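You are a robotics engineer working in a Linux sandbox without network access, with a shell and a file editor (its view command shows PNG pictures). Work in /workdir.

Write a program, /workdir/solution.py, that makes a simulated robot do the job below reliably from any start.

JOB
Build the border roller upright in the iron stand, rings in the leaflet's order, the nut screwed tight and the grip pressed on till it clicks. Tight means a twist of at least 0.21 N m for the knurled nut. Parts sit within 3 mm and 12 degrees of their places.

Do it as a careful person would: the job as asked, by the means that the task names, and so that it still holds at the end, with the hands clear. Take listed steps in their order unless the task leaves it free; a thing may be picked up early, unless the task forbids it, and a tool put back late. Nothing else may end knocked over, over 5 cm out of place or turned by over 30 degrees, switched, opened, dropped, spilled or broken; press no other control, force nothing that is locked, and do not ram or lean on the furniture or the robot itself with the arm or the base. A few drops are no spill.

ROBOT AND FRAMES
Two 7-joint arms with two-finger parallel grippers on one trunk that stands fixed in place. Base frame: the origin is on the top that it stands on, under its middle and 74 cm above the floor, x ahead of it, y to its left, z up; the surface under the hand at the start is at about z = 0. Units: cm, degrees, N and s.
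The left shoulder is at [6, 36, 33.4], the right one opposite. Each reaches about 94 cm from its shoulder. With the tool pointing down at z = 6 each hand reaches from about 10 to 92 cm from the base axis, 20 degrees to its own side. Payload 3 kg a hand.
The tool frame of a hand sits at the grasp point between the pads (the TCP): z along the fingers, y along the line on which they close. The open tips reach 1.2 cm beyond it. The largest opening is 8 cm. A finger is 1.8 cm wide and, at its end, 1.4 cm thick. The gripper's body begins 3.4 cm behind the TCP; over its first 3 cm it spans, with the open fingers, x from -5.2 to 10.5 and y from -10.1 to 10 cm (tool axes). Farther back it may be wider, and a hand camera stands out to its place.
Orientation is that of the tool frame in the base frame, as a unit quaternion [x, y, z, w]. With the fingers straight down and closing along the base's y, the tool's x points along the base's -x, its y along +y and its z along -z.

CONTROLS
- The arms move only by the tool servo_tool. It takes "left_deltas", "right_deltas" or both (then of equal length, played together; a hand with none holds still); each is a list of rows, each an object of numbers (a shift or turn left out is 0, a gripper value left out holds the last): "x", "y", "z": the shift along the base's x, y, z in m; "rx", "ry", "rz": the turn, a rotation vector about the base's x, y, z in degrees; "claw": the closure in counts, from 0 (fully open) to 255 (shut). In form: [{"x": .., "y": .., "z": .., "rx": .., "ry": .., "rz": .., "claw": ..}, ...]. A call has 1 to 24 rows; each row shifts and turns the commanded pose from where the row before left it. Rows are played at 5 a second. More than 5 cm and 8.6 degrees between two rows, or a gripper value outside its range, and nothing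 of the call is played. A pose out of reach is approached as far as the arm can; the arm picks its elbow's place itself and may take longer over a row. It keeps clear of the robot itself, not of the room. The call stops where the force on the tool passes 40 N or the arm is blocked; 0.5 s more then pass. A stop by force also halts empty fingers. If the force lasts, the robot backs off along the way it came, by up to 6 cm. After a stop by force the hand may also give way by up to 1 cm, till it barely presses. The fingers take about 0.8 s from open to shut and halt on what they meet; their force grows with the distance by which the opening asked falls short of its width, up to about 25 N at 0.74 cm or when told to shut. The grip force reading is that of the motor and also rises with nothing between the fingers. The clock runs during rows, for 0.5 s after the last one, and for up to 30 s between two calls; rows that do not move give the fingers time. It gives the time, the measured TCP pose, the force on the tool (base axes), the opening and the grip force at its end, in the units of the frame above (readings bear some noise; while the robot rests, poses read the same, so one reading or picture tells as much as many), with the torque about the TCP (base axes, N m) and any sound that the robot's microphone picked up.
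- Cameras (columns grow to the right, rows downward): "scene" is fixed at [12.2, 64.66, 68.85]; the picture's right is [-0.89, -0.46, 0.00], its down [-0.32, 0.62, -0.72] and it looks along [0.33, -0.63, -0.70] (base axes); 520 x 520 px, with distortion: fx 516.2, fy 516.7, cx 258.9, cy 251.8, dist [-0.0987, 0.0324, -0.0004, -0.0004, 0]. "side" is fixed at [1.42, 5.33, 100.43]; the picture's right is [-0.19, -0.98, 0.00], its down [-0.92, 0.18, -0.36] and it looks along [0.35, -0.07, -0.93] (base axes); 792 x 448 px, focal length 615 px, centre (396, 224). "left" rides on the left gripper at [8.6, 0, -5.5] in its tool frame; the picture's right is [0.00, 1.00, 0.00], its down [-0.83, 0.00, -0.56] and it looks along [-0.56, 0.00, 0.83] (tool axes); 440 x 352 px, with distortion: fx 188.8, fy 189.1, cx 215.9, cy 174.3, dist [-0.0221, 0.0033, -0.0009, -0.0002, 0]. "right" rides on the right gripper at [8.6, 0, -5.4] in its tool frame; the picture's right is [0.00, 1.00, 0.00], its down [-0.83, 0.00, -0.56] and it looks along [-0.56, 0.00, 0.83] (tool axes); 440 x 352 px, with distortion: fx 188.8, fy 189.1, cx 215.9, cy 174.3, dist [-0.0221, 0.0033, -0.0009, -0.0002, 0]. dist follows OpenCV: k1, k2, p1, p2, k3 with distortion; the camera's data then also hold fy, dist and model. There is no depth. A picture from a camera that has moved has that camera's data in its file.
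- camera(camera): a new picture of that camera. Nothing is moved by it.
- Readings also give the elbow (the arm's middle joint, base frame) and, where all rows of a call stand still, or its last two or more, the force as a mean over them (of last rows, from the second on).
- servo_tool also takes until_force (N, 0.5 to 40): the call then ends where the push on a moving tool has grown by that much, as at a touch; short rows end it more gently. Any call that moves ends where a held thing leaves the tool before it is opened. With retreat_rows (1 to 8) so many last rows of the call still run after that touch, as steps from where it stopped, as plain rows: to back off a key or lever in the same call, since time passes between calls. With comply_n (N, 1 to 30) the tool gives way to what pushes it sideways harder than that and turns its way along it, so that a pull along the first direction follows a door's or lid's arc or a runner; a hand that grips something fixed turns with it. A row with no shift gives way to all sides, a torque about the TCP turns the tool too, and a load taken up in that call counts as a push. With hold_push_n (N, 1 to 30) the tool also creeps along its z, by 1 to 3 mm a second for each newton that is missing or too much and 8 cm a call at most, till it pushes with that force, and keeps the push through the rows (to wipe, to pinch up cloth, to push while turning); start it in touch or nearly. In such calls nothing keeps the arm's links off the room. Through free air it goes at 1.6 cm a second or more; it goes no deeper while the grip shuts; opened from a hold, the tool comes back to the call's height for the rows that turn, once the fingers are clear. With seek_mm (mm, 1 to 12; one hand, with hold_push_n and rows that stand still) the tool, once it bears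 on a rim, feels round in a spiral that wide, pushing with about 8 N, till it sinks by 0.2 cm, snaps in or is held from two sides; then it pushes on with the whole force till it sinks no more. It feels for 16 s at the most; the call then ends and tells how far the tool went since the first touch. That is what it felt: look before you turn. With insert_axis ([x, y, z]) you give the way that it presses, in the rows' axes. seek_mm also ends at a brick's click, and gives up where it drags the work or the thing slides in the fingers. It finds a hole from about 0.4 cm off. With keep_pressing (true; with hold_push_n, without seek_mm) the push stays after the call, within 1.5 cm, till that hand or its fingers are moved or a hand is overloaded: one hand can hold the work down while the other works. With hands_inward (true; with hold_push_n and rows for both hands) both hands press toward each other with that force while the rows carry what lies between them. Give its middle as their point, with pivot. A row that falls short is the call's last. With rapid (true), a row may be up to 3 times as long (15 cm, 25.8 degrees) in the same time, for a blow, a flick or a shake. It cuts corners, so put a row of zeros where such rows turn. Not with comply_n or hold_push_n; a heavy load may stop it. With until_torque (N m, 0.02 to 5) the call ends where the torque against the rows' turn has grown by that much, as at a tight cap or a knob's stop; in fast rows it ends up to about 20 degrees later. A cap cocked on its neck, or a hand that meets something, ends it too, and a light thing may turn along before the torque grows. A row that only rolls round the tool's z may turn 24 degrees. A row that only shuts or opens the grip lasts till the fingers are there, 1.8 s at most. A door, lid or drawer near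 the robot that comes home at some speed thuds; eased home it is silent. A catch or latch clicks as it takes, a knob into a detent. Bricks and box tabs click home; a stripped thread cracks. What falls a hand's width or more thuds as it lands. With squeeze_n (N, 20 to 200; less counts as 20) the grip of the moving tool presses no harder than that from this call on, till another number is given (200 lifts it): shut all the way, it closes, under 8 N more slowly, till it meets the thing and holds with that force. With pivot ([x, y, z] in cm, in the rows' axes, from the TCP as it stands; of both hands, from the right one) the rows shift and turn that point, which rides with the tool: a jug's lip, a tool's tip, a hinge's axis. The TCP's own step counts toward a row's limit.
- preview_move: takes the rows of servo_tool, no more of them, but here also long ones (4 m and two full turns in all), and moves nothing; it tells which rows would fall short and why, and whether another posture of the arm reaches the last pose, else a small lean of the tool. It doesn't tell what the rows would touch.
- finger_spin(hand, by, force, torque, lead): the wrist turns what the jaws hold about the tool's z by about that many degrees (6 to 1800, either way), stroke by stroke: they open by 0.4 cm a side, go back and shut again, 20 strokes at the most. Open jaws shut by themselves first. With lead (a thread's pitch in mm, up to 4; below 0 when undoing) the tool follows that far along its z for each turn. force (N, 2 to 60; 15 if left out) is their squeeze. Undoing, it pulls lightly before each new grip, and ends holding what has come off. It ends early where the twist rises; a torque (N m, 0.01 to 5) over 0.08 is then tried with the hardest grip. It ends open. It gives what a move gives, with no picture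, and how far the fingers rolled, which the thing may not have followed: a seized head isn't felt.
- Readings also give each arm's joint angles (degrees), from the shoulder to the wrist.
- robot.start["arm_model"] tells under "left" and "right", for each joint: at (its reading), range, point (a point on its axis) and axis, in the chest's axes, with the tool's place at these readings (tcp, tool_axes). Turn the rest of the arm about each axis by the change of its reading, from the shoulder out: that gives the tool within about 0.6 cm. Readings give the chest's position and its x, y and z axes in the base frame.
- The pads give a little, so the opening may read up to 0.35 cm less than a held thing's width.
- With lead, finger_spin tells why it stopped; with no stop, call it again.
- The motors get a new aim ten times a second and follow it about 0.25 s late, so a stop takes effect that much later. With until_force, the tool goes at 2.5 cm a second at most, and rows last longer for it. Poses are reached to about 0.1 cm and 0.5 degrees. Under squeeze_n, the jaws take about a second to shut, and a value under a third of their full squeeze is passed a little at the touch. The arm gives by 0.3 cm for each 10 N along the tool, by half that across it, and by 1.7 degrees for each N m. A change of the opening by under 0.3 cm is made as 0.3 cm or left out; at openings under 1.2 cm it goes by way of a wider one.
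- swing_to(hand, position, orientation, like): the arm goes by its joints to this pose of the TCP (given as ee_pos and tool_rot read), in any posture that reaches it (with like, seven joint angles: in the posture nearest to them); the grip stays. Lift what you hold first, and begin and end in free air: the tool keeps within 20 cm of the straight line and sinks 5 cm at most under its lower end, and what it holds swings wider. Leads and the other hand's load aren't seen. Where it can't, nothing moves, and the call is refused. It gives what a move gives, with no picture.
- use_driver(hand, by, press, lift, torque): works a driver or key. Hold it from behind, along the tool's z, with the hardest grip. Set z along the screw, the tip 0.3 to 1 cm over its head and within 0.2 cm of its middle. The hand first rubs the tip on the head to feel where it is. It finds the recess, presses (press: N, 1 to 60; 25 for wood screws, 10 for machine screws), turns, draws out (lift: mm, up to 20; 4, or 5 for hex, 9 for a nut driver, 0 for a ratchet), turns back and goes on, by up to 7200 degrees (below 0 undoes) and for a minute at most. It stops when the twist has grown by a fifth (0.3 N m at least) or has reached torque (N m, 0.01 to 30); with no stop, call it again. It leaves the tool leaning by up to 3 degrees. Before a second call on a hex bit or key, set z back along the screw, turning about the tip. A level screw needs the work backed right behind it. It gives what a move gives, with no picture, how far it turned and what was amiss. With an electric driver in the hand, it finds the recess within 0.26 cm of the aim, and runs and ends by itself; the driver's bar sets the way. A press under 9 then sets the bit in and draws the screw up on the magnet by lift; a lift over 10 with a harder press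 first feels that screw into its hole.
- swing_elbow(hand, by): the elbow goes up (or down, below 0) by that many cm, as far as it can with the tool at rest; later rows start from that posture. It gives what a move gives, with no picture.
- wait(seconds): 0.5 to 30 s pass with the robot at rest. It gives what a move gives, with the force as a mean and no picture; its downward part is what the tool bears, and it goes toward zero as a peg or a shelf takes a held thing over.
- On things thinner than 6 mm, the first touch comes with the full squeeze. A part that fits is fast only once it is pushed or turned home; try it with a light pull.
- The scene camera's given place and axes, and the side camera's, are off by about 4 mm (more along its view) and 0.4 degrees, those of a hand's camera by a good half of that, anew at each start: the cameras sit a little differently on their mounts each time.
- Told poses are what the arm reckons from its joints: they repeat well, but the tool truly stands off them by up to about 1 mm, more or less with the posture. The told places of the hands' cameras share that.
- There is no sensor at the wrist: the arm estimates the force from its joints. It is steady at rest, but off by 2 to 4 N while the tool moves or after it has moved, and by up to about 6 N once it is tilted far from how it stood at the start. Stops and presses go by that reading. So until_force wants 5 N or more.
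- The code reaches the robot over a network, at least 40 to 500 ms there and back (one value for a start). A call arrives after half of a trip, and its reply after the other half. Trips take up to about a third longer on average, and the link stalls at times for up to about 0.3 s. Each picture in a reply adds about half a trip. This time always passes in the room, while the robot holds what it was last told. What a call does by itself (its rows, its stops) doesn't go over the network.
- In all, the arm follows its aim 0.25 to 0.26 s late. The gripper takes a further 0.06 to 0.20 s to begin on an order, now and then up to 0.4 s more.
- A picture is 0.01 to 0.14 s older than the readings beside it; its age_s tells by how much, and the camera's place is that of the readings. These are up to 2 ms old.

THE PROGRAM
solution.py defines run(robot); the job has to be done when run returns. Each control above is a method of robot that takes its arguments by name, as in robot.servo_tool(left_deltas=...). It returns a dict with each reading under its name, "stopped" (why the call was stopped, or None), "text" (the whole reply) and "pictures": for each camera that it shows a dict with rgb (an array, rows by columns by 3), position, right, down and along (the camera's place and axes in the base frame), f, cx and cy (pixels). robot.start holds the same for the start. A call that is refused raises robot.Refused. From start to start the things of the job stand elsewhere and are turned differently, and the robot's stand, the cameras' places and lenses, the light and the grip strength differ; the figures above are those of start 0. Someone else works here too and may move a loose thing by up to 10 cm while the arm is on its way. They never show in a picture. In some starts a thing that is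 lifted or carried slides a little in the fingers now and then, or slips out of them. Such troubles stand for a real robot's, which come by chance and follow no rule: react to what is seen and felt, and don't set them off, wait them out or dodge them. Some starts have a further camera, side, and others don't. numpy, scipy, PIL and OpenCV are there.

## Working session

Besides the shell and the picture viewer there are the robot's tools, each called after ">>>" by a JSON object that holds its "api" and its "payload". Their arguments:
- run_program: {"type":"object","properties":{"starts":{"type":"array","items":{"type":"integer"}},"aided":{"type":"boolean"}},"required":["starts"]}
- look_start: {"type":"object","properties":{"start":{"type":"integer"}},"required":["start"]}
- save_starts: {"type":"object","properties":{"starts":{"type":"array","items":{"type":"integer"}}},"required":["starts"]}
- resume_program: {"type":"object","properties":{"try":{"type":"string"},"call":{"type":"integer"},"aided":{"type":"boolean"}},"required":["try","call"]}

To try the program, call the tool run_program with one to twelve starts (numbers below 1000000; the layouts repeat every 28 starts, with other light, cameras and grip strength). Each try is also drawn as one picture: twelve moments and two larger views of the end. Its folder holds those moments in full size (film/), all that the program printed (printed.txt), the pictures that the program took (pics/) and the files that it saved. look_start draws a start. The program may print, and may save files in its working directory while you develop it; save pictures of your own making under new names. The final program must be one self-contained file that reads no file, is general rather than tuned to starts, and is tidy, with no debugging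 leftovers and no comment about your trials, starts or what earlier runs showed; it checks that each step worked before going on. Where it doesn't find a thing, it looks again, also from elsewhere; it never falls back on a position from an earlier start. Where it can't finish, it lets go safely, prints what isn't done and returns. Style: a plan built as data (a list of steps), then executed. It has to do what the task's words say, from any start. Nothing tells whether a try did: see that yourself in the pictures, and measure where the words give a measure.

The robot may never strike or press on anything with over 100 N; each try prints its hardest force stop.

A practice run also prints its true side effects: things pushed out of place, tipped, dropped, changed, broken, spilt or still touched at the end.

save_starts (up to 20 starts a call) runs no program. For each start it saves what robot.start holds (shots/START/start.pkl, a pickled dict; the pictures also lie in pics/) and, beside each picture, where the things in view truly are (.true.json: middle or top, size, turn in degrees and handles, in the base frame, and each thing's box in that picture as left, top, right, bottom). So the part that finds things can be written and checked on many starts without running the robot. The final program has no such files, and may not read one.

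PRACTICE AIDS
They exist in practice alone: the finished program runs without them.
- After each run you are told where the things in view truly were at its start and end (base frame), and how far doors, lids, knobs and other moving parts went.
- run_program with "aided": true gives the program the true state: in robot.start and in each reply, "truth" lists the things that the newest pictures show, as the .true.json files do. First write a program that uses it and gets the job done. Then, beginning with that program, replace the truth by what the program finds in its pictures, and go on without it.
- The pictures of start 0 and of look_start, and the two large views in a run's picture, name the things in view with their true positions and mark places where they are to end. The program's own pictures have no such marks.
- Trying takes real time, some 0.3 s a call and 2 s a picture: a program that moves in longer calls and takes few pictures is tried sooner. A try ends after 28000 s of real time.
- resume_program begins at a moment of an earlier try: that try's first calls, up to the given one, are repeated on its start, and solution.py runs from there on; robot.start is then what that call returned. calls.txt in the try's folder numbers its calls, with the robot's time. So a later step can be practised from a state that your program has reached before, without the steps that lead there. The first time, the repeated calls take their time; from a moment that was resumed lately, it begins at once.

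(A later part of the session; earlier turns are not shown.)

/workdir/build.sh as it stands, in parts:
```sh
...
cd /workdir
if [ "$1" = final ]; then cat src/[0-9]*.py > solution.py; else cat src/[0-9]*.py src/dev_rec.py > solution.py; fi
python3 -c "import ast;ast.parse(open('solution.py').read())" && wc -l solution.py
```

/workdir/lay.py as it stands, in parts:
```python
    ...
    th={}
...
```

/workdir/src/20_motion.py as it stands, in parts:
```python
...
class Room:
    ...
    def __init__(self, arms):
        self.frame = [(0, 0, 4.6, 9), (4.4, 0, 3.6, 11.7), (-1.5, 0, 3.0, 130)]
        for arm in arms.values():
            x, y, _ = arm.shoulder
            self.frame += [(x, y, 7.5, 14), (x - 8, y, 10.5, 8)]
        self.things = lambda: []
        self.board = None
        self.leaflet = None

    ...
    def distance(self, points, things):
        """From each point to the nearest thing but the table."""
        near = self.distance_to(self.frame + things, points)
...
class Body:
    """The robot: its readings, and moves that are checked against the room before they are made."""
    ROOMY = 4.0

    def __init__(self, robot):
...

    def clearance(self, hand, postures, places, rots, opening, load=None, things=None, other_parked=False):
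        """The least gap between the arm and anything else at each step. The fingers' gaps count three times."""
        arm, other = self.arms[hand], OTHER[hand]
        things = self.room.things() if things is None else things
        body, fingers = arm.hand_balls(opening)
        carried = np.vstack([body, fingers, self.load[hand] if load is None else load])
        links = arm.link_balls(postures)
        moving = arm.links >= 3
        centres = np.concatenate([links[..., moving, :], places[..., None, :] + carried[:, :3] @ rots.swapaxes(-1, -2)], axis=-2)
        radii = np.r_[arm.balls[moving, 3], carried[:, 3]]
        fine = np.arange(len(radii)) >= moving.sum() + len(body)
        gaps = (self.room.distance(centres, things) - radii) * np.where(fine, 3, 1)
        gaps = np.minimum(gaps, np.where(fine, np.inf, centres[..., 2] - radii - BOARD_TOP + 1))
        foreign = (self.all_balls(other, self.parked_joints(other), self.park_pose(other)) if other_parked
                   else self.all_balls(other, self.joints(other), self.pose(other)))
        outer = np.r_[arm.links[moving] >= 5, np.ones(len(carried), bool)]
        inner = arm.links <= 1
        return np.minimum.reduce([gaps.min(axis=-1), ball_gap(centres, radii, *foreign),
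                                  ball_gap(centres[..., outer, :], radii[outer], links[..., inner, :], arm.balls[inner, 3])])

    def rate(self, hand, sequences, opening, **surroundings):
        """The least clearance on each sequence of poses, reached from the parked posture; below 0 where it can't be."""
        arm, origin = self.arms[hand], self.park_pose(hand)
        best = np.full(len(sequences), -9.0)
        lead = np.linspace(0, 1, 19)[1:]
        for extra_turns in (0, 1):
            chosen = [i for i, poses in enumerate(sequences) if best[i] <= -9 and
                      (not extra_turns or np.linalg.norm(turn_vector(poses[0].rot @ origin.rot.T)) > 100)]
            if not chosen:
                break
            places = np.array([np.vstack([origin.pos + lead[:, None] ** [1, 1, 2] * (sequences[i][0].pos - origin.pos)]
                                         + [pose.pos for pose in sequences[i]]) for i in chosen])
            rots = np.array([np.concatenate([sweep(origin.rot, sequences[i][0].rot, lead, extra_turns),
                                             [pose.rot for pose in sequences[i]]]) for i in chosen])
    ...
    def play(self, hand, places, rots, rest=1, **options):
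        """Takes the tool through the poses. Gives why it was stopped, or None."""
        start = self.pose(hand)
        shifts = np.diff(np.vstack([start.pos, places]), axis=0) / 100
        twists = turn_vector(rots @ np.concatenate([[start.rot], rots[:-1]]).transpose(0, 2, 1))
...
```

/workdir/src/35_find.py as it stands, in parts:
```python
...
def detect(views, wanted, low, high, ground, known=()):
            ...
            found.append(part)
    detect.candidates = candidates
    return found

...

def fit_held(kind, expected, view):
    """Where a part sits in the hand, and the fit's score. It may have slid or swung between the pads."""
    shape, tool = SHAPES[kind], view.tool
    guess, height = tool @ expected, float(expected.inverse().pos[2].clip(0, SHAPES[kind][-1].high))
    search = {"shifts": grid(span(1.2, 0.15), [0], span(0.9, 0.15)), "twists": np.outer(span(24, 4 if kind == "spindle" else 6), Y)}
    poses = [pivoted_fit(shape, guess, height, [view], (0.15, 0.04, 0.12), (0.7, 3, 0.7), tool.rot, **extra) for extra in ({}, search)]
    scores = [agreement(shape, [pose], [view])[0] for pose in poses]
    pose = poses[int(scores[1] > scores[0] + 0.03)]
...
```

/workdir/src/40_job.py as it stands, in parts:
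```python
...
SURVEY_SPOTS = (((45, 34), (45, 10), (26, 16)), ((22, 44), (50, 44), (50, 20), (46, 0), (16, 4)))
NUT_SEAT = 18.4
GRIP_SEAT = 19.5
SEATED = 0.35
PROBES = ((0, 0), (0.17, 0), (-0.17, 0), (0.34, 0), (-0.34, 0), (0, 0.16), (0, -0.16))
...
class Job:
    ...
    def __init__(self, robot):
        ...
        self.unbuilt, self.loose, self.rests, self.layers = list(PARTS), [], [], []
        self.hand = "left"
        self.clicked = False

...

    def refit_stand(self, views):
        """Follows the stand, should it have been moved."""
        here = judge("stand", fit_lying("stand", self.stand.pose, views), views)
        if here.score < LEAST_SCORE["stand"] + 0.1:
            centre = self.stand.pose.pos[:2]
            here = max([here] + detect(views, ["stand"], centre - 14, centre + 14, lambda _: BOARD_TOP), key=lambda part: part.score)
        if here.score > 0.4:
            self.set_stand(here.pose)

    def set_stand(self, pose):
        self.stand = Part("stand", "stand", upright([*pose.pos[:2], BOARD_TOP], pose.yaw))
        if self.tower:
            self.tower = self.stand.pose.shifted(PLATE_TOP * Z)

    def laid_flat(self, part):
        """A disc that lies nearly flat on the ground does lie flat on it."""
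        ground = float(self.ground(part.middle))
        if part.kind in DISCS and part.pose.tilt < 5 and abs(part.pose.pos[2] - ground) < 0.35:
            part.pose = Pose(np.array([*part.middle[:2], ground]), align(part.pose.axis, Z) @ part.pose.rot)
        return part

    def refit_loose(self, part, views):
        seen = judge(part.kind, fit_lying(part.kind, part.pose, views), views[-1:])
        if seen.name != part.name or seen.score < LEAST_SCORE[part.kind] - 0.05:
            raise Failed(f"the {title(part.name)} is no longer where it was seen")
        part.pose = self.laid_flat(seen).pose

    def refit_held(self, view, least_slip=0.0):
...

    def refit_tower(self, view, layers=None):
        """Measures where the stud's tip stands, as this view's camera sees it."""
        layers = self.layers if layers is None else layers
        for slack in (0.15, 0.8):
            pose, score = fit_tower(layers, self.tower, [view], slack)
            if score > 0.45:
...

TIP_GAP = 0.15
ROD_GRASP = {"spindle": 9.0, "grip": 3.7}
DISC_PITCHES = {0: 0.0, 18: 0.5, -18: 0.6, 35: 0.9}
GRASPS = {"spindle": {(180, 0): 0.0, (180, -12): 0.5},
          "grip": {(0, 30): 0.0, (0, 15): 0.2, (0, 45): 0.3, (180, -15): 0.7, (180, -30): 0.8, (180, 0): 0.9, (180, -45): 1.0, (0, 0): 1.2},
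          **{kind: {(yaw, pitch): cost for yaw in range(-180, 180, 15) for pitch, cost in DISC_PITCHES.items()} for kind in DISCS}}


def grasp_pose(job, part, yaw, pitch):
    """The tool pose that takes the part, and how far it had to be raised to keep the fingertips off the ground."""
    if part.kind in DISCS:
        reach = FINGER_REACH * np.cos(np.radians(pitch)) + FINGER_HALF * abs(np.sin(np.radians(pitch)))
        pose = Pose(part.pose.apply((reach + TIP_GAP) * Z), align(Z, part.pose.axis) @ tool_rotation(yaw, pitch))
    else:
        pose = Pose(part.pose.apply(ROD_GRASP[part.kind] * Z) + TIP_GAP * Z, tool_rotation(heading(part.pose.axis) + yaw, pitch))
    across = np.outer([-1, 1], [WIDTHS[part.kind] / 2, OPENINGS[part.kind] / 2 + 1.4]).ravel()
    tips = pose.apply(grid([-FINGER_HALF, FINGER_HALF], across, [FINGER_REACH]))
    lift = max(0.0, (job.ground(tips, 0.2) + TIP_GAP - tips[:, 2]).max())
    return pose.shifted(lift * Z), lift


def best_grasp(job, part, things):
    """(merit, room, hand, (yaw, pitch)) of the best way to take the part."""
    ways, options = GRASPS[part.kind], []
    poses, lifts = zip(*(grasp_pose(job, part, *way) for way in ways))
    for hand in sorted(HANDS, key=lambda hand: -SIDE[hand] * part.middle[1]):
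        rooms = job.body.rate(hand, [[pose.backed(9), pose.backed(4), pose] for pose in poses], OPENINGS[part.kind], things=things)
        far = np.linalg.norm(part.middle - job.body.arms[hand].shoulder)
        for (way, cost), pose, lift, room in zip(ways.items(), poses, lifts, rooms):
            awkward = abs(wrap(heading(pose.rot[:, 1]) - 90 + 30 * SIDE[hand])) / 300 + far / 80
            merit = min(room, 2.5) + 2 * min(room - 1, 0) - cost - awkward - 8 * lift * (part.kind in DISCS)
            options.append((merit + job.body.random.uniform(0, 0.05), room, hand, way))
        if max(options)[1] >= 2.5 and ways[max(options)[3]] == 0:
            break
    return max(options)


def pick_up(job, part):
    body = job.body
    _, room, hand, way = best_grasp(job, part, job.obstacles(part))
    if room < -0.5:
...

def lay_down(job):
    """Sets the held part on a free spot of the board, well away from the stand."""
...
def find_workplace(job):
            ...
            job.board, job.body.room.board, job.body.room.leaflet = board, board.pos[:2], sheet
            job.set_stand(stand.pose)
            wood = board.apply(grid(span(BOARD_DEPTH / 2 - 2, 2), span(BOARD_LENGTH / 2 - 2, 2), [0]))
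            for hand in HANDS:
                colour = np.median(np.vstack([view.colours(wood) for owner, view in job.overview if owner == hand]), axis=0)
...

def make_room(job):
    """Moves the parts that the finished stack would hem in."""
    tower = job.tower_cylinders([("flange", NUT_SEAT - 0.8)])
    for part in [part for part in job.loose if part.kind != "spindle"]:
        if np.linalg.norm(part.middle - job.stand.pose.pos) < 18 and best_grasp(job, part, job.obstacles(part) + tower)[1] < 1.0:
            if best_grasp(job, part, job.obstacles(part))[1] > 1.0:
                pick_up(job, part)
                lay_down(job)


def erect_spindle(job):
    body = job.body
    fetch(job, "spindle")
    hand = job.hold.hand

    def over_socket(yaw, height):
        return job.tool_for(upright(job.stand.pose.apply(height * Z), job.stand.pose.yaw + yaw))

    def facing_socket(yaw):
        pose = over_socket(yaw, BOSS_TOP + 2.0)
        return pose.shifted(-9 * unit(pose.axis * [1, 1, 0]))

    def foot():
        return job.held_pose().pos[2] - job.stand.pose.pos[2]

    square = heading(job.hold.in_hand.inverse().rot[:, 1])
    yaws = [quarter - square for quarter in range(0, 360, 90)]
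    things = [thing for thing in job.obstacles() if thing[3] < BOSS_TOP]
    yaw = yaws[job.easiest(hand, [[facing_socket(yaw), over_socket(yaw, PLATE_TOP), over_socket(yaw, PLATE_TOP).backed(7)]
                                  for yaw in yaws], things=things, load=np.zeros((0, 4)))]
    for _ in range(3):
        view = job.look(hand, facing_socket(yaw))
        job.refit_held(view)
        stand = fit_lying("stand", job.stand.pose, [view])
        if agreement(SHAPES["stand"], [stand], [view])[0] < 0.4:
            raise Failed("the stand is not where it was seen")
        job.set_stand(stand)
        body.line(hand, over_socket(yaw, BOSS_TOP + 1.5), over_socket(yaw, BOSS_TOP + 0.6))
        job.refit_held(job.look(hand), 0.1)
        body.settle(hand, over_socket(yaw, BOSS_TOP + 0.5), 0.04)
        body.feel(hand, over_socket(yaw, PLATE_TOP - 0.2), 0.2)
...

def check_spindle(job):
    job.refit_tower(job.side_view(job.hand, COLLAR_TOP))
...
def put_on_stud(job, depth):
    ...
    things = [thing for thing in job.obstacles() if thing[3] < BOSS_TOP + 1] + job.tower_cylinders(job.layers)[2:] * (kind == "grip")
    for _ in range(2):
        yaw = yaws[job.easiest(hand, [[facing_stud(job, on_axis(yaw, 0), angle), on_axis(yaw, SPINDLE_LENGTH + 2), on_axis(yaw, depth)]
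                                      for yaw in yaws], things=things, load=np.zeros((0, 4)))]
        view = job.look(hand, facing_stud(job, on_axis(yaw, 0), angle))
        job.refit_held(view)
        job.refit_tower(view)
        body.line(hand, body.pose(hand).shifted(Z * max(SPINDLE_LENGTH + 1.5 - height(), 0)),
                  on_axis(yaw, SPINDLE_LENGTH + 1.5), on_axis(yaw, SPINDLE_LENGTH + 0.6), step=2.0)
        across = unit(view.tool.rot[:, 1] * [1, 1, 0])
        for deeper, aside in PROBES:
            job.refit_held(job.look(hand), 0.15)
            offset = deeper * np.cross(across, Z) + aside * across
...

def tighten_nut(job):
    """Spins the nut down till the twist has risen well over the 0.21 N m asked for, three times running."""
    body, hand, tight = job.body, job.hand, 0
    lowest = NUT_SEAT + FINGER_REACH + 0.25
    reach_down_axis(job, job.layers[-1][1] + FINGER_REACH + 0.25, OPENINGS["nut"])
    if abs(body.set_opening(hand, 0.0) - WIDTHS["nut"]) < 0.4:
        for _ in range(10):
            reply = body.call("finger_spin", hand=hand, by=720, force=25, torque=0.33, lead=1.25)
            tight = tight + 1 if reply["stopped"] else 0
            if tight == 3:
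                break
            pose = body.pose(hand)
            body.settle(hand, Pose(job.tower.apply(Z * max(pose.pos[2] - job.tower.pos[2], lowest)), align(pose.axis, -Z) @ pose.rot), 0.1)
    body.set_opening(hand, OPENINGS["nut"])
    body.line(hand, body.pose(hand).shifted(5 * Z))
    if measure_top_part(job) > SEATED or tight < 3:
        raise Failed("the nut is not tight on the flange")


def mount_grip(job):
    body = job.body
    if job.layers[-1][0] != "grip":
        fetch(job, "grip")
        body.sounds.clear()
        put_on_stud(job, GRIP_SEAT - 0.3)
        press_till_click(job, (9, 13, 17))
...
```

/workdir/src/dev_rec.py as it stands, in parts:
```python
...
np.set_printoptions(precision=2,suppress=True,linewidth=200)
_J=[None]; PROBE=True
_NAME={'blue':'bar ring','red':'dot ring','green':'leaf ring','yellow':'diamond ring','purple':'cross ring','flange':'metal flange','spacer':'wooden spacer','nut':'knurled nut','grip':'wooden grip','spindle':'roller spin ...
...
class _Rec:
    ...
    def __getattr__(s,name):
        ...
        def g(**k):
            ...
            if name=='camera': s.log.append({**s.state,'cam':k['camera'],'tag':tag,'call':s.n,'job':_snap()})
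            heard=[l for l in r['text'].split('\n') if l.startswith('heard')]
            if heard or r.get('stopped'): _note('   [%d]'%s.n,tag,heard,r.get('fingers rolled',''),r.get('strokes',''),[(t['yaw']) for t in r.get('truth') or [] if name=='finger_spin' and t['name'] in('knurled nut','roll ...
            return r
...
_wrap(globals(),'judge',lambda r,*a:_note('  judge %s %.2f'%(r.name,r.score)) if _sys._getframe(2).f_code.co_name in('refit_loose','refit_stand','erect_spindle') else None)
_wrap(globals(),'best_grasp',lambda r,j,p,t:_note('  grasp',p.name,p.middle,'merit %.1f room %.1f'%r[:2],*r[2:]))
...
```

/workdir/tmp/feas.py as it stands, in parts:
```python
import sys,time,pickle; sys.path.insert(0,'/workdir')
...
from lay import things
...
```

View /workdir/tmp/a.png

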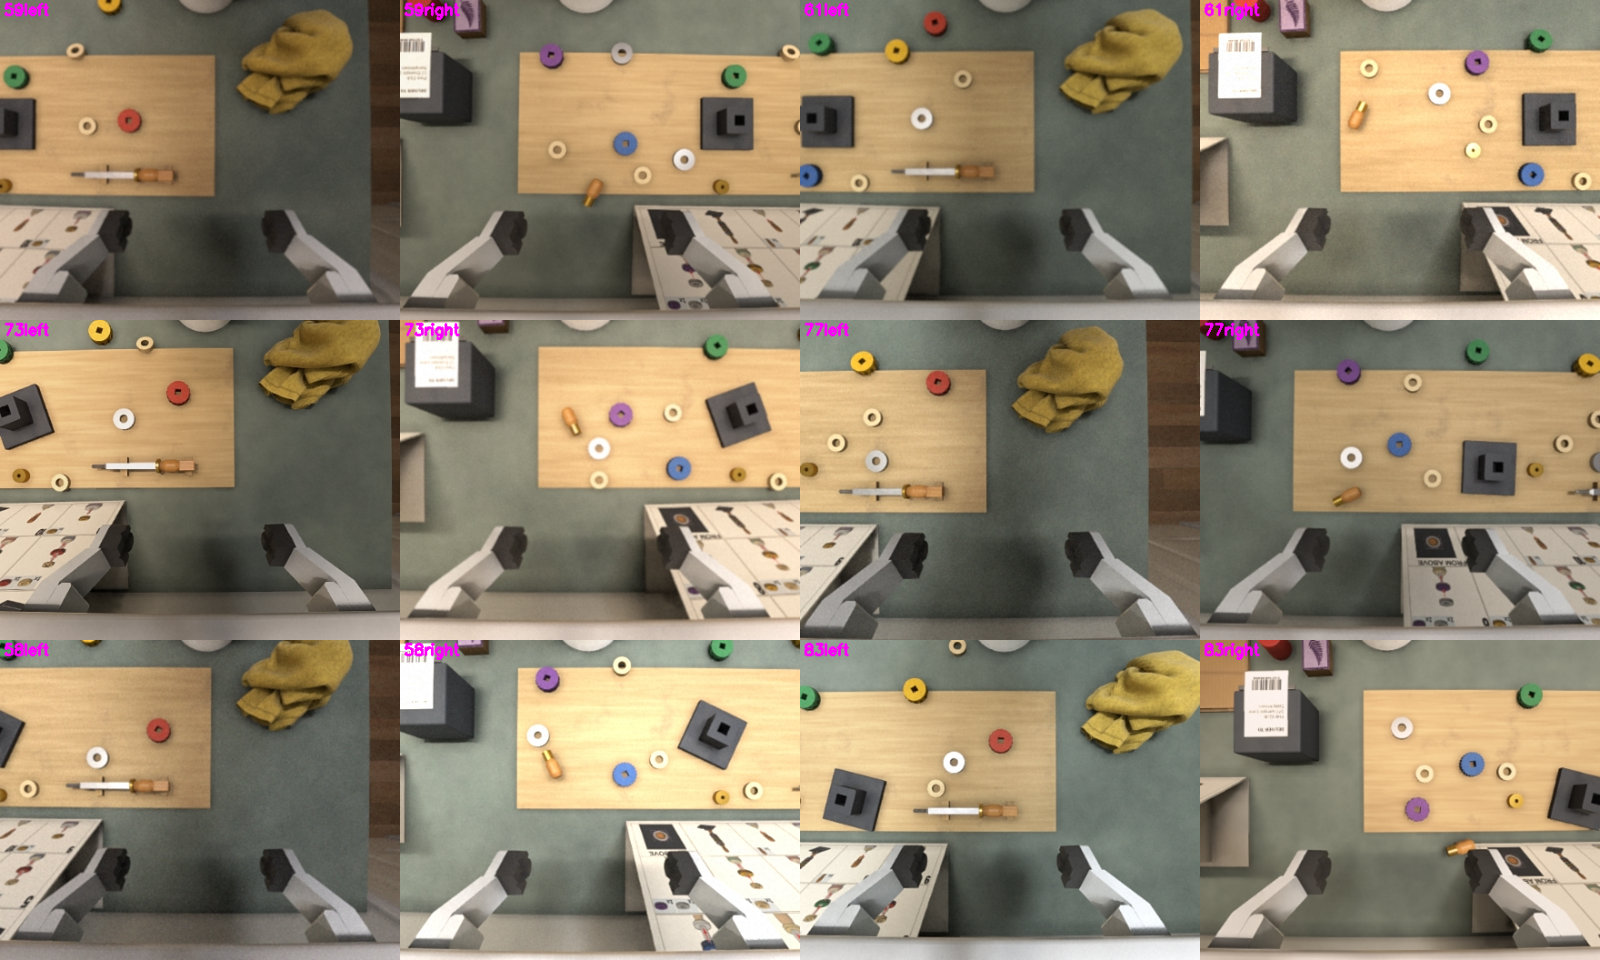

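```bash
cd /workdir && python3 - <<'E'
def sub(s,old,new):
    assert s.count(old)==1,(s.count(old),old); return s.replace(old,new)
def between(s,a,b,new):
    i=s.index(a); j=s.index(b,i); return s[:i]+new+s[j:]
s=open('src/20_motion.py').read()
s=sub(s,'''        for arm in arms.values():
            x, y, _ = arm.shoulder
            self.frame += [(x, y, 7.5, 14), (x - 8, y, 10.5, 8)]
''','''        self.frame += [(arm.shoulder[0] - 8, arm.shoulder[1], 10.5, 8) for arm in arms.values()]
        self.columns = [(*arm.shoulder[:2], 7.4, 14) for arm in arms.values()]
''')
s=sub(s,'''        """From each point to the nearest thing but the table."""''','''        """From each point to the nearest thing but the table and the arms' own columns."""''')
s=sub(s,"    ROOMY = 4.0\n","    ROOMY, POSTURE_DOUBT, SELF_MARGIN = 4.0, 1.0, 3.05\n")
s=between(s,"    def clearance(self","    def rate(self",'''    def clearance(self, hand, postures, places, rots, opening, load=None, things=None, other_parked=False):
        """The room that the arm has at each step: the least gap to anything else, with the fingers' gaps counted three times.

        The servo stops a margin short of the robot itself, so that is where the room ends."""
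        arm, other = self.arms[hand], OTHER[hand]
        things = self.room.things() if things is None else things
        body, fingers = arm.hand_balls(opening)
        carried = np.vstack([body, fingers, self.load[hand] if load is None else load])
        links = arm.link_balls(postures)
        moving, inner = arm.links >= 3, arm.links <= 1
        centres = np.concatenate([links[..., moving, :], places[..., None, :] + carried[:, :3] @ rots.swapaxes(-1, -2)], axis=-2)
        radii = np.r_[arm.balls[moving, 3], carried[:, 3]]
        linked, fine = np.arange(len(radii)) < moving.sum(), np.arange(len(radii)) >= moving.sum() + len(body)
        gaps = (self.room.distance(centres, things) - radii) * np.where(fine, 3, 1) - self.POSTURE_DOUBT * linked
        gaps = np.minimum(gaps, np.where(fine, np.inf, centres[..., 2] - radii - self.room.ground(centres) + 0.6))
        foreign = (self.all_balls(other, self.parked_joints(other), self.park_pose(other)) if other_parked
                   else self.all_balls(other, self.joints(other), self.pose(other)))
        outer = np.r_[arm.links[moving] >= 5, np.ones(len(carried), bool)]
        radii = np.where(fine, radii.clip(None, 1.3) - 1, radii)
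        own = np.minimum.reduce([(Room.distance_to(self.room.columns, centres) - radii).min(axis=-1), ball_gap(centres, radii, *foreign),
                                 ball_gap(centres[..., outer, :], radii[outer], links[..., inner, :], arm.balls[inner, 3])])
        return np.minimum(gaps.min(axis=-1), 0.7 + 4 * (own - self.SELF_MARGIN))

    def check_links(self, hand, places, rots):
        """Refuses a move on which the forearm or the wrist, from the posture they have now, would meet something."""
        arm, joints = self.arms[hand], self.joints(hand)
        postures = np.vstack([joints, arm.follow(joints, places[None], rots[None])[0][0]])
        moving = arm.links >= 3
        gaps = (self.room.distance(arm.link_balls(postures)[:, moving], self.room.things()) - arm.balls[moving, 3]).min(axis=1)
        if gaps.min() < min(0.5, gaps[0] - 0.3):
            raise Failed(f"the {hand} arm would come too near something")

''')
s=sub(s,'''        start = self.pose(hand)
        shifts = np.diff(''','''        self.check_links(hand, places, rots)
        start = self.pose(hand)
        shifts = np.diff(''')
s=sub(s,'''        self.things = lambda: []
''','''        self.things = lambda: []
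        self.ground = lambda points: BOARD_TOP
''')
open('src/20_motion.py','w').write(s)

s=open('src/35_find.py').read()
s=sub(s,"    detect.candidates = candidates\n","")
s=between(s,"def fit_held(","    scores = [agreement(shape, [pose], [view])[0] for pose in poses]",'''def fit_held(kind, expected, view):
    """Where a part sits in the hand, and the fit's score. It may have slid or swung between the pads."""
    shape, tool, swing = SHAPES[kind][:3 if kind == "grip" else None], view.tool, 3 if kind in DISCS else 1.5
    guess, height = tool @ expected, float(expected.inverse().pos[2].clip(0, SHAPES[kind][-1].high))
    search = {"shifts": grid(span(1.2, 0.15), [0], span(0.9, 0.15)), "twists": np.outer(span(24, 2 * swing), Y)}
    poses = [pivoted_fit(shape, guess, height, [view], (0.15, 0.04, 0.12), (0.7, swing, 0.7), tool.rot, **extra) for extra in ({}, search)]
''')
open('src/35_find.py','w').write(s)

s=open('src/40_job.py').read()
s=sub(s,'''        self.hand = "left"
        self.clicked''','''        self.hand, self.failed_grasps = "left", []
        self.clicked''')
s=sub(s,"            job.set_stand(stand.pose)\n","            job.set_stand(stand.pose)\n            job.body.room.ground = job.ground\n")
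s=between(s,"    def refit_stand(","    def set_stand(",'''    def refit_stand(self, views):
        """Follows the stand, should it have been moved. Tells whether it was seen."""
        known = self.stand.pose
        here = judge("stand", fit_lying("stand", known, views), views)
        if here.score < LEAST_SCORE["stand"] + 0.1:
            nearby = detect(views, ["stand"], known.pos[:2] - 14, known.pos[:2] + 14, lambda _: BOARD_TOP)
            here = max([here] + nearby, key=lambda part: part.score)
        if here.score > 0.4 and (np.linalg.norm(here.pose.pos - known.pos) > 0.4 or abs(wrap(here.pose.yaw - known.yaw, 90)) > 2):
            self.set_stand(here.pose)
        return here.score > 0.4

''')
s=between(s,"    def laid_flat(","    def refit_loose(",'''    def laid_flat(self, part):
        """A part that lies nearly flat on even ground does lie flat on it."""
        ground = float(self.ground(part.middle))
        if part.kind in DISCS and part.pose.tilt < 5 and abs(part.pose.pos[2] - ground) < 0.35:
            part.pose = Pose(np.array([*part.middle[:2], ground]), align(part.pose.axis, Z) @ part.pose.rot)
        if part.kind == "grip":
            end, barrel, dome = self.ground(part.pose.apply(np.outer([0, 3.2, 5], Z)))
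            level = resting("grip", part.middle, heading(part.pose.axis), barrel)
            if barrel >= max(end, dome) and abs(part.pose.tilt - 90) < 7 and np.linalg.norm(level.pos - part.pose.pos) < 0.7:
                part.pose = level
        return part

''')
s=sub(s,'''    def refit_tower(self, view, layers=None):
        """Measures where the stud's tip stands, as this view's camera sees it."""
        layers = self.layers if layers is None else layers
        for slack in (0.15, 0.8):
            pose, score = fit_tower(layers, self.tower, [view], slack)''','''    def refit_tower(self, *views):
        """Measures where the stud's tip stands, as these views' camera sees it."""
        for slack in (0.15, 0.8):
            pose, score = fit_tower(self.layers, self.tower, views, slack)''')
s=between(s,"TIP_GAP = 0.15","def lay_down(",'''TIP_GAP = 0.15
ROD_GRASP = {"spindle": 9.0, "grip": 3.7}

# The ways to take a part, as (yaw, pitch, how far short of its middle), with their costs.
# The costly ones only serve to bring it out of a tight place.
DISC_LEANS = {(0, 0): 0.0, (18, 0): 0.5, (-18, 0): 0.6, (35, 0): 0.9, (-30, 0.3): 2.0, (50, 0.4): 2.0, (-32, 0.8): 2.8, (52, 0.8): 2.6}
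GRASPS = {"spindle": {(180, 0, 0): 0.0, (180, -12, 0): 0.5},
          "grip": {(0, 15, 0): 0.0, (0, 0, 0): 0.4, (0, 30, 0): 0.5,
                   **{(yaw, pitch, 0): 2.0 for yaw, pitch in ((0, 45), (0, -20), (180, -25), (180, 0), (180, 20), (180, 40))}},
          **{kind: {(yaw, *lean): cost for yaw in range(-180, 180, 15) for lean, cost in DISC_LEANS.items()} for kind in DISCS}}
MAKESHIFT = 2.0


def grasp_pose(job, part, yaw, pitch, short):
    """The tool pose that takes the part, and how far it had to be raised to keep the fingertips off the ground."""
    if part.kind in DISCS:
        reach = FINGER_REACH * np.cos(np.radians(pitch)) + FINGER_HALF * abs(np.sin(np.radians(pitch)))
        pose = Pose(part.pose.apply((reach + TIP_GAP) * Z), align(Z, part.pose.axis) @ tool_rotation(yaw, pitch))
        pose = pose.shifted(-short * unit(pose.axis * [1, 1, 0]))
    else:
        pose = Pose(part.pose.apply(ROD_GRASP[part.kind] * Z) + TIP_GAP * Z, tool_rotation(heading(part.pose.axis) + yaw, pitch))
    across = np.outer([-1, 1], [WIDTHS[part.kind] / 2, OPENINGS[part.kind] / 2 + 1.4]).ravel()
    tips = pose.apply(grid([-FINGER_HALF, FINGER_HALF], across, [FINGER_REACH]))
    lift = max(0.0, (job.ground(tips, 0.2) + TIP_GAP - tips[:, 2]).max())
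    return pose.shifted(lift * Z), lift


def best_grasp(job, part, things, hands=HANDS):
    """(merit, room, hand, way) of the best way to take the part. Ways like those that have just failed count less."""
    ways, options = GRASPS[part.kind], []
    poses, lifts = zip(*(grasp_pose(job, part, *way) for way in ways))
    for hand in sorted(hands, key=lambda hand: -SIDE[hand] * part.middle[1]):
        rooms = job.body.rate(hand, [[pose.backed(9), pose.backed(4), pose] for pose in poses], OPENINGS[part.kind], things=things)
        far = np.linalg.norm(part.middle - job.body.arms[hand].shoulder)
        for (way, cost), pose, lift, room in zip(ways.items(), poses, lifts, rooms):
            awkward = abs(wrap(heading(pose.rot[:, 1]) - 90 + 30 * SIDE[hand])) / 300 + far / 80
            failures = sum(used == hand and np.linalg.norm(tried.pos - pose.pos) < 0.5 and np.linalg.norm(tried.rot - pose.rot) < 0.6
                           for used, tried in job.failed_grasps)
            merit = min(room, 2.5) + 2 * min(room - 1, 0) - cost - awkward - 8 * lift * (part.kind in DISCS) - 2 * failures
            options.append((merit, room, hand, way))
        if max(options)[0] > 1.5:
            break
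    return max(options)


def pick_up(job, part, hands=HANDS):
    """Takes the part and lifts it. Gives the cost of the way that it is held."""
    body = job.body
    _, room, hand, way = best_grasp(job, part, job.obstacles(part), hands)
    if room < -0.5:
        raise Failed(f"there is no room to take the {title(part.name)}")
    job.hand = hand
    job.failed_grasps.append((hand, grasp_pose(job, part, *way)[0]))
    body.set_opening(hand, OPENINGS[part.kind])
    views = [job.look(hand, grasp_pose(job, part, *way)[0].backed(9))]
    job.refit_loose(part, views)
    body.line(hand, grasp_pose(job, part, *way)[0].backed(4))
    job.refit_loose(part, views + [job.look(hand)])
    grasp, _ = grasp_pose(job, part, *way)
    body.settle(hand, grasp.backed(4.0), 0.1)
    if body.feel(hand, grasp, 0.4, 7.0) > 0.35:
        body.line(hand, grasp.backed(6))
        raise Failed(f"something is in the way of the fingers at the {title(part.name)}")
    in_hand = body.pose(hand).inverse() @ part.pose
    body.set_opening(hand, 0.0)
    job.take(Hold(hand, part, in_hand.shifted(-Y * in_hand.apply(Z * ROD_GRASP.get(part.kind, 0.5))[1])))
    if not job.still_held():
        job.release()
        body.line(hand, grasp.backed(6))
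        raise Failed(f"the fingers missed the {title(part.name)}")
    job.loose.remove(part)
    job.failed_grasps.pop()
    body.line(hand, grasp.shifted(1.5 * Z), grasp.backed(6).shifted(1.5 * Z), step=1.5)
    return GRASPS[part.kind][way]


def fetch(job, name, hands=HANDS):
    """Takes up a part of that name, the easiest to get at; from a tight place, by way of a free spot."""
    if name not in [part.name for part in job.loose]:
        job.find_parts([name])
    parts = [part for part in job.loose if part.name == name]
    if not parts:
        raise Failed(f"the {title(name)} is nowhere to be seen")
    part = max(parts, key=lambda part: best_grasp(job, part, job.obstacles(part))[0]) if parts[1:] else parts[0]
    if pick_up(job, part, hands) >= MAKESHIFT:
        lay_down(job)
        pick_up(job, part, hands)


''')
s=between(s,"def make_room(","def check_spindle(",'''def make_room(job):
    """Moves the parts that the finished stack would hem in."""
    tower = job.tower_cylinders([("flange", NUT_SEAT - 0.8)])
    for part in [part for part in job.loose if part.kind != "spindle" and np.linalg.norm(part.middle - job.stand.pose.pos) < 20]:
        later, now = (best_grasp(job, part, job.obstacles(part) + more)[0] for more in (tower, []))
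        if later < min(-0.5, now - 1):
            pick_up(job, part)
            lay_down(job)


def socket_ways(job, in_hand):
    """For each side of the stand: where the tool stands off to look, and where it has the spindle's foot in the socket."""
    square = heading(in_hand.inverse().rot[:, 1])
    seated = [upright(job.stand.pose.apply(PLATE_TOP * Z), job.stand.pose.yaw + quarter - square) @ in_hand.inverse()
              for quarter in range(0, 360, 90)]
    return [[pose.shifted(6 * Z - 7 * pose.axis + aside * pose.rot[:, 1]), pose, pose.backed(7)] for pose in seated for aside in (-9, 9)]


def erect_spindle(job):
    if job.tower:
        return
    body = job.body
    around = {"things": [thing for thing in job.obstacles() if thing[3] < BOSS_TOP], "load": np.zeros((0, 4))}
    nominal = Pose(-ROD_GRASP["spindle"] * X, turn(90 * Y))
    rooms = {hand: body.rate(hand, socket_ways(job, nominal), OPENINGS["spindle"], **around).max() for hand in HANDS}
    fetch(job, "spindle", [hand for hand in HANDS if rooms[hand] >= min(2.0, max(rooms.values()))])
    hand = job.hold.hand
    side = job.easiest(hand, socket_ways(job, job.hold.in_hand), **around)

    def over_socket(height):
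        return socket_ways(job, job.hold.in_hand)[side][1].shifted(Z * (height - PLATE_TOP))

    def foot():
        return job.held_pose().pos[2] - job.stand.pose.pos[2]

    for _ in range(3):
        view = job.look(hand, socket_ways(job, job.hold.in_hand)[side][0])
        job.refit_held(view)
        if not job.refit_stand([view]):
            raise Failed("the stand is not where it was seen")
        body.line(hand, over_socket(BOSS_TOP + 2.5))
        job.refit_held(job.look(hand), 0.1)
        body.settle(hand, over_socket(BOSS_TOP + 0.7), 0.04)
        body.feel(hand, over_socket(PLATE_TOP - 0.2), 0.2)
        if foot() > PLATE_TOP + 0.3:
            body.press_down(hand, 8, 3, seek_mm=4)
        if foot() < PLATE_TOP + 0.3 and job.still_held():
            break
        body.line(hand, body.pose(hand).shifted(Z * (BOSS_TOP + 2 - foot())), step=1.0)
    else:
        raise Failed("the spindle doesn't go into the stand")
    job.tower = upright([*job.held_pose().pos[:2], BOARD_TOP + PLATE_TOP], job.stand.pose.yaw)
    job.unbuilt.remove("spindle")
    job.release()
    body.line(hand, body.pose(hand).backed(7))


''')
s=between(s,"    for _ in range(2):\n        yaw = yaws[job.easiest(hand, [[facing_stud","        for deeper, aside in PROBES",'''    for _ in range(2):
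        yaw = yaws[job.easiest(hand, [[facing_stud(job, on_axis(yaw, 0), angle), on_axis(yaw, SPINDLE_LENGTH + 2), on_axis(yaw, depth)]
                                      for yaw in yaws], things=things, load=np.zeros((0, 4)))]
        facing = facing_stud(job, on_axis(yaw, 0), angle)
        across = unit(facing.rot[:, 1] * [1, 1, 0])
        views = job.looks(hand, [facing.shifted(aside * across) for aside in (-6, 6) if kind == "grip"]) + [job.look(hand, facing)]
        for view in views:
            job.refit_held(view)
        job.refit_tower(*views)
        body.line(hand, body.pose(hand).shifted(Z * max(SPINDLE_LENGTH + 1.5 - height(), 0)), on_axis(yaw, SPINDLE_LENGTH + 1.5), step=2.0)
''')
s=between(s,"def tighten_nut(","def mount_grip(",'''def tighten_nut(job):
    """Spins the nut down till the twist rises past the 0.21 N m asked for, drives it on with the hardest grip, and tries it again."""
    body, hand, stops = job.body, job.hand, 0
    height = FINGER_REACH + 0.25

    def spin(by, torque, force):
        pose = body.pose(hand)
        body.settle(hand, Pose(job.tower.apply(Z * max(pose.pos[2] - job.tower.pos[2], NUT_SEAT + height)), align(pose.axis, -Z) @ pose.rot), 0.1)
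        return body.call("finger_spin", hand=hand, by=by, force=force, torque=torque, lead=THREAD_PITCH)["stopped"]

    reach_down_axis(job, job.layers[-1][1] + height, OPENINGS["nut"])
    if abs(body.set_opening(hand, 0.0) - WIDTHS["nut"]) < 0.4:
        for _ in range(8):
            stops += bool(spin(720, 0.26, 25))
            if stops == 2:
                break
            if stops:
                spin(420, 0.5, 60)
    body.set_opening(hand, OPENINGS["nut"])
    body.line(hand, body.pose(hand).shifted(5 * Z))
    if measure_top_part(job) > SEATED or stops < 2:
        raise Failed("the nut is not tight on the flange")


''')
s=sub(s,"NUT_SEAT = 18.4\nGRIP_SEAT = 19.5\n","NUT_SEAT, GRIP_SEAT, THREAD_PITCH = 18.4, 19.5, 1.25\n")
open('src/40_job.py','w').write(s)
s=open('src/dev_rec.py').read()
s=sub(s,"PROBE=True","PROBE=False"); s=sub(s,"lambda r,j,p,t:_note('  grasp'","lambda r,j,p,*a:_note('  grasp'")
s=sub(s,"heard=[l for l in r['text'].split('\\n') if l.startswith('heard')]","heard=[l[:110] for l in r['text'].split('\\n') if l.startswith('heard') or 'out of reach' in l]")
open('src/dev_rec.py','w').write(s)
E
cat > t_plan.py <<'E'
from dev import *
from lay import things
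import pickle
NAME={'bar ring':'blue','dot ring':'red','leaf ring':'green','diamond ring':'yellow','cross ring':'purple'}
def truthjob(s):
    r=type('R',(),{})(); r.start=pickle.load(open(f'shots/{s}/start.pkl','rb')); j=Job(r); T=things(s); b=j.body
    def one(n): return [t for t in T if t['name']==n][0]
    bd=one('border roller board'); j.board=upright([*bd['centre'][:2],.6],bd['yaw']+90); b.room.board=j.board.pos[:2]; b.room.ground=j.ground
    lf=one('border roller leaflet'); b.room.leaflet=Pose(np.array(lf['centre'])+[-.6,0,.4],turn(Z*lf['yaw'])@turn(X*60))
    j.set_stand(standpose(one('iron stand')))
    for t in T:
        k=kind(t['name'])
        if k and k!='stand': j.loose.append(Part(k,NAME.get(t['name'],k),truepose(t) if k!='spindle' else resting('spindle',t['centre'],-90),1))
    for h in HANDS:
        p=b.park_pose(h); b.state.update({h+'_ee_pos':p.pos,h+'_tool_rot':Rotation.from_matrix(p.rot).as_quat(),h+'_joint angles':b.parked_joints(h)})
    return j
if __name__=='__main__':
  for s in eval(sys.argv[1]):
    j=truthjob(s); b=j.body; t0=time.time()
    around={"things":[t for t in j.obstacles() if t[3]<BOSS_TOP],"load":np.zeros((0,4))}
    rooms={h:round(float(b.rate(h,socket_ways(j,Pose(-9*X,turn(90*Y))),4.,**around).max()),1) for h in HANDS}
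    sp=[p for p in j.loose if p.kind=='spindle'][0]
    print(s,len(j.loose),j.stand.pose.pos[:2],'socket',rooms,'pick',{h:round(float(best_grasp(j,sp,j.obstacles(sp),[h])[1]),1) for h in HANDS})
    j.loose.remove(sp); tower=j.tower_cylinders([("flange",NUT_SEAT-.8)])
    for p in j.loose:
        g=best_grasp(j,p,j.obstacles(p)+tower)
        if g[0]<-.3 or GRASPS[p.kind][g[3]]>=2:
            n=best_grasp(j,p,j.obstacles(p)); print('    ',p.name,p.middle,'later %.1f room %.1f'%g[:2],*g[2:],*(['| now %.1f room %.1f'%n[:2],*n[2:]] if n!=g else []))
E
python3 t_plan.py "range(0,14)" > tmp/p1 & python3 t_plan.py "range(14,28)" > tmp/p2; wait; cat tmp/p1 tmp/p2
```

```text
Traceback (most recent call last):
  File "/workdir/t_plan.py", line 19, in <module>
    j=truthjob(s); b=j.body; t0=time.time()
  File "/workdir/t_plan.py", line 8, in truthjob
    bd=one('border roller board'); j.board=upright([*bd['centre'][:2],.6],bd['yaw']+90); b.room.board=j.board.pos[:2]; b.room.ground=j.ground
  File "/workdir/t_plan.py", line 7, in one
    def one(n): return [t for t in T if t['name']==n][0]
                       ~~~~~~~~~~~~~~~~~~~~~~~~~~~~~~^^^
IndexError: list index out of range
Traceback (most recent call last):
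  File "/workdir/t_plan.py", line 19, in <module>
    j=truthjob(s); b=j.body; t0=time.time()
  File "/workdir/t_plan.py", line 8, in truthjob
    bd=one('border roller board'); j.board=upright([*bd['centre'][:2],.6],bd['yaw']+90); b.room.board=j.board.pos[:2]; b.room.ground=j.ground
  File "/workdir/t_plan.py", line 7, in one
    def one(n): return [t for t in T if t['name']==n][0]
                       ~~~~~~~~~~~~~~~~~~~~~~~~~~~~~~^^^
IndexError: list index out of range
```

```bash
cd /workdir && python3 - <<'E'
from lay import *
for s in range(28):
    T=things(s); print(s,len(T),[(t['name'][14:],t['centre'],t['yaw']) for t in T if t['name'].startswith('border')],[(t['centre'],t['yaw']) for t in T if t['name'].startswith('roller')])
from dev import *
for run in ('022_start83','022_start59'):
    d=load(run)[20]; j=jobof(d,run); print(j.board.pos,j.board.yaw,j.body.room.leaflet.pos,[(t['centre']) for t in d['truth'] if 'border' in t['name']])
E
```

```text
0 16 [('leaflet', [64.2, -2.0, 13.3], -90.0)] [([47.5, 23.0, 2.2], -97.0)]
1 16 [('leaflet', [65.2, -9.3, 13.3], -90.0)] [([47.5, 13.0, 2.2], -97.0)]
2 16 [('leaflet', [59.2, -7.0, 13.3], -90.0)] [([42.5, 18.0, 2.2], -100.0)]
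3 16 [('leaflet', [64.6, -4.9, 13.3], -91.0)] [([48.1, 18.7, 2.2], -101.0)]
4 16 [('leaflet', [64.8, 8.5, 13.3], -89.0)] [([47.5, 23.0, 2.2], -100.0)]
5 16 [('leaflet', [64.4, 0.7, 13.3], -91.0)] [([47.5, 23.0, 2.2], -96.0)]
6 16 [('leaflet', [64.4, -8.6, 13.3], -90.0)] [([47.5, 23.0, 2.2], -99.0)]
7 16 [('leaflet', [64.1, -2.8, 13.3], -88.0)] [([47.5, 23.0, 2.2], -96.0)]
8 16 [('leaflet', [64.3, -12.6, 13.3], -91.0)] [([47.5, 13.0, 2.2], -115.0)]
9 16 [('leaflet', [64.1, -15.4, 13.3], -91.0)] [([47.5, 13.0, 2.2], -112.0)]
10 16 [('leaflet', [64.3, -15.6, 13.3], -90.0)] [([47.5, 13.0, 2.2], -132.0)]
11 16 [('leaflet', [64.2, -3.3, 13.3], -90.0)] [([48.3, 23.0, 2.2], -131.0)]
12 16 [('leaflet', [64.0, -2.7, 13.3], -89.0)] [([47.5, 28.0, 2.2], -95.0)]
13 16 [('leaflet', [63.9, -1.7, 13.3], -89.0)] [([47.5, 23.0, 2.2], -100.0)]
14 16 [('leaflet', [59.3, 5.3, 13.3], -89.0)] [([42.5, 28.0, 2.2], -95.0)]
15 16 [('leaflet', [64.1, -4.6, 13.3], -91.0)] [([47.5, 23.0, 2.2], -98.0)]
16 16 [('leaflet', [64.2, 2.5, 13.3], -90.0)] [([47.1, 29.8, 2.2], -99.0)]
17 16 [('leaflet', [59.8, -2.2, 13.3], -89.0)] [([42.5, 23.0, 2.2], -100.0)]
18 16 [('leaflet', [64.8, -2.1, 13.3], -89.0)] [([47.5, 22.5, 2.2], -97.0)]
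19 16 [('leaflet', [64.2, -2.0, 13.3], -90.0)] [([47.5, 23.0, 2.2], -98.0)]
20 16 [('leaflet', [64.7, -5.3, 13.3], -91.0)] [([48.0, 22.2, 2.2], -97.0)]
21 16 [('leaflet', [64.2, -12.0, 13.3], -90.0)] [([47.5, 13.0, 2.2], -127.0)]
22 16 [('leaflet', [64.5, -8.6, 13.3], -89.0)] [([48.0, 13.4, 2.2], -96.0)]
23 16 [('leaflet', [59.2, 3.0, 13.3], -90.0)] [([42.5, 28.0, 2.2], -140.0)]
24 16 [('leaflet', [59.2, -5.5, 13.3], -90.0)] [([42.5, 18.0, 2.2], -129.0)]
25 16 [('leaflet', [64.5, -11.1, 13.3], -90.0)] [([47.5, 13.0, 2.2], -100.0)]
26 16 [('leaflet', [64.2, -2.0, 13.3], -90.0)] [([47.5, 23.0, 2.2], -98.0)]
27 16 [('leaflet', [64.2, 3.0, 13.3], -90.0)] [([47.5, 28.0, 2.2], -133.0)]
[37.05  2.8   0.6 ] 0.030318748788159725 [61.83  2.95 14.03] []
[37.74 -6.05  0.6 ] -0.3346236498432351 [62.75 -5.   13.29] [[37.4, -6.2, 0.8]]
```

```bash
cd /workdir && python3 - <<'E'
s=open('t_plan.py').read()
s=s.replace("bd=one('border roller board'); j.board=upright([*bd['centre'][:2],.6],bd['yaw']+90)","bd=one('roller spindle'); j.board=upright([bd['centre'][0]-10.5,bd['centre'][1]-25,.6],0)").replace("[-.6,0,.4]","[-2.2,0,.4]")
open('t_plan.py','w').write(s)
E
export OMP_NUM_THREADS=1 OPENBLAS_NUM_THREADS=1; time (python3 t_plan.py "range(0,14)" > tmp/p1 & python3 t_plan.py "range(14,28)" > tmp/p2; wait); cat tmp/p1 tmp/p2
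```

```text
0 14 [37. -2.] socket {'left': 2.9, 'right': 3.0} pick {'left': -9.0, 'right': 4.0}
     blue [46.9 -6.4  1.2] later -1.6 room 0.7 right (30, 35, 0) | now 1.7 room 3.4 right (15, 0, 0)
1 14 [ 37. -12.] socket {'left': 3.8, 'right': 3.8} pick {'left': -9.0, 'right': 2.4}
2 14 [ 31.6 -10. ] socket {'left': 0.9, 'right': 1.0} pick {'left': 0.0, 'right': 4.0}
     purple [ 20.1 -44.4   1.2] later -1.2 room 1.2 right (30, 50, 0.4) | now -0.6 room 1.6 left (30, 35, 0)
     spacer [ 8.1 24.2  0.4] later -2.3 room 1.0 left (-75, 52, 0.8)
     spacer [ 17.2 -28.9   1. ] later -1.3 room 1.2 right (15, 50, 0.4) | now -1.2 room 1.2 right (30, 50, 0.4)
3 14 [37.4 -6.2] socket {'left': 2.8, 'right': 3.2} pick {'left': -9.0, 'right': 2.8}
     nut [50.6 -7.5  1.1] later -2.6 room 0.3 right (0, 18, 0) | now 1.2 room 2.1 right (0, 0, 0)
4 14 [37. -2.] socket {'left': 3.2, 'right': 3.2} pick {'left': -9.0, 'right': 0.8}
5 14 [37. -2.] socket {'left': 3.2, 'right': 3.7} pick {'left': -9.0, 'right': 2.0}
     grip [ 36.2 -41.9   1.9] later -2.0 room 1.2 left (0, -20, 0)
6 14 [37. -2.] socket {'left': 3.2, 'right': 3.2} pick {'left': -9.0, 'right': 5.7}
     grip [ 38.4 -28.9   1.9] later -3.5 room -0.0 left (0, 15, 0)
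     spacer [20.6 30.2  0.7] later -0.4 room 2.1 left (-15, 50, 0.4)
7 14 [37. -2.] socket {'left': 3.2, 'right': 3.5} pick {'left': -9.0, 'right': 4.6}
     spacer [21.  30.8  0.8] later -0.5 room 2.5 right (0, 50, 0.4)
     spacer [46.6  0.6  1. ] later -1.1 room 0.9 left (-30, 35, 0) | now 1.7 room 2.7 left (-30, 0, 0)
8 14 [ 40.3 -14.1] socket {'left': 3.4, 'right': 3.4} pick {'left': -9.0, 'right': 4.6}
9 14 [40.4 -9.9] socket {'left': 3.2, 'right': 3.3} pick {'left': -9.0, 'right': 4.7}
     spacer [ 23.5 -41.    1. ] later -1.0 room 0.9 left (30, 18, 0)
10 14 [ 45.1 -10.9] socket {'left': 2.2, 'right': 2.7} pick {'left': -9.0, 'right': 4.7}
11 14 [46.6  4.2] socket {'left': 3.0, 'right': 3.6} pick {'left': -9.0, 'right': 4.9}
     grip [ 32.6 -25.5   1.9] later -3.7 room -0.3 right (0, 15, 0)
12 14 [37.  3.] socket {'left': 3.2, 'right': 3.0} pick {'left': -9.0, 'right': 5.7}
     blue [49.4  7.5  1.2] later -1.4 room 0.7 left (0, 18, 0) | now 1.6 room 2.5 left (0, 0, 0)
     spacer [13.6 25.6  0.4] later -1.3 room 1.2 left (-60, 50, 0.4) | now -1.3 room 1.2 left (-45, 50, 0.4)
13 14 [37. -2.] socket {'left': 3.2, 'right': 3.2} pick {'left': -9.0, 'right': 3.5}
     grip [ 53.4 -31.    1.5] later -0.3 room 1.1 right (0, 0, 0)
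14 14 [32.  3.] socket {'left': 3.2, 'right': 3.8} pick {'left': -9.0, 'right': 1.9}
     grip [ 22.1 -35.5   1.9] later -1.3 room 1.9 left (180, 40, 0)
15 14 [37. -2.] socket {'left': 2.9, 'right': 3.0} pick {'left': -9.0, 'right': 4.9}
     spacer [49.8  1.6  1. ] later -1.4 room 0.7 left (0, 18, 0) | now 1.6 room 2.5 left (0, 0, 0)
16 14 [36.8  4.7] socket {'left': 3.3, 'right': 2.8} pick {'left': -9.0, 'right': 5.6}
     spacer [ 21.7 -31.8   0.9] later -0.9 room 2.6 left (-150, -30, 0.3)
17 14 [31.7 -3.6] socket {'left': 3.5, 'right': 3.3} pick {'left': -9.0, 'right': 4.3}
     grip [ 33.5 -38.7   1.9] later -0.0 room 3.2 right (180, 20, 0)
18 14 [37.2 -2.6] socket {'left': 3.2, 'right': 3.2} pick {'left': -9.0, 'right': 3.8}
     spacer [50.2  0.9  1. ] later -1.1 room 0.8 left (0, 18, 0) | now 1.6 room 2.5 left (-15, 0, 0)
19 14 [37. -2.] socket {'left': 3.2, 'right': 3.8} pick {'left': -9.0, 'right': 4.0}
     spacer [46.4 -1.5  1. ] later -0.6 room 1.1 right (30, 35, 0) | now 1.3 room 2.2 right (15, 0, 0)
20 14 [37.7 -2.9] socket {'left': 3.2, 'right': 3.2} pick {'left': -9.0, 'right': 4.8}
     nut [49.9 -3.3  1.1] later -0.4 room 1.0 right (0, 18, 0) | now 1.6 room 2.5 right (15, 0, 0)
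     grip [ 28.9 -38.7   1.9] later -0.1 room 2.4 right (180, 40, 0)
21 14 [ 42.7 -14.9] socket {'left': 1.4, 'right': 2.6} pick {'left': -9.0, 'right': 4.0}
22 14 [ 36.9 -11.3] socket {'left': 3.2, 'right': 3.2} pick {'left': -9.0, 'right': 1.2}
     purple [ 20.5 -46.6   1.1] later -0.1 room 2.5 right (0, 50, 0.4)
     spacer [ 48.1 -12.7   1. ] later -2.2 room 0.4 right (-15, 18, 0) | now 1.8 room 3.4 right (30, 0, 0)
23 14 [42.4  6.7] socket {'left': 2.0, 'right': 2.0} pick {'left': -9.0, 'right': 2.6}
24 14 [39.  -6.2] socket {'left': 3.2, 'right': 3.2} pick {'left': 0.0, 'right': 2.7}
     purple [ 20.6 -44.9   1.2] later -1.2 room 1.2 right (30, 50, 0.4)
     red [8.9 6.  0.6] later -1.4 room 1.2 left (0, 50, 0.4)
     flange [ 22.4 -35.5   1. ] later -0.8 room 1.4 left (45, 35, 0)
     spacer [16.9 25.7  1. ] later -0.9 room 2.8 right (150, -30, 0.3)
25 14 [ 37. -12.] socket {'left': 3.2, 'right': 3.2} pick {'left': -9.0, 'right': 3.3}
     grip [ 35.2 -49.5   1.9] later -0.7 room 2.0 right (180, 20, 0)
     spacer [ 20.7 -32.5   0.7] later -1.2 room 1.9 right (0, 52, 0.8)
26 14 [36.9  0.1] socket {'left': 1.0, 'right': 2.2} pick {'left': -9.0, 'right': 4.0}
27 14 [45.3  4.4] socket {'left': 2.8, 'right': 3.1} pick {'left': -9.0, 'right': 4.0}
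     grip [ 55.2 -21.    1.3] later -2.0 room 0.6 right (0, 30, 0)
     spacer [12.3 26.   0.4] later -2.3 room 1.0 left (-60, 52, 0.8)
real	0m44.225s
user	1m24.442s
sys	0m1.599s
```

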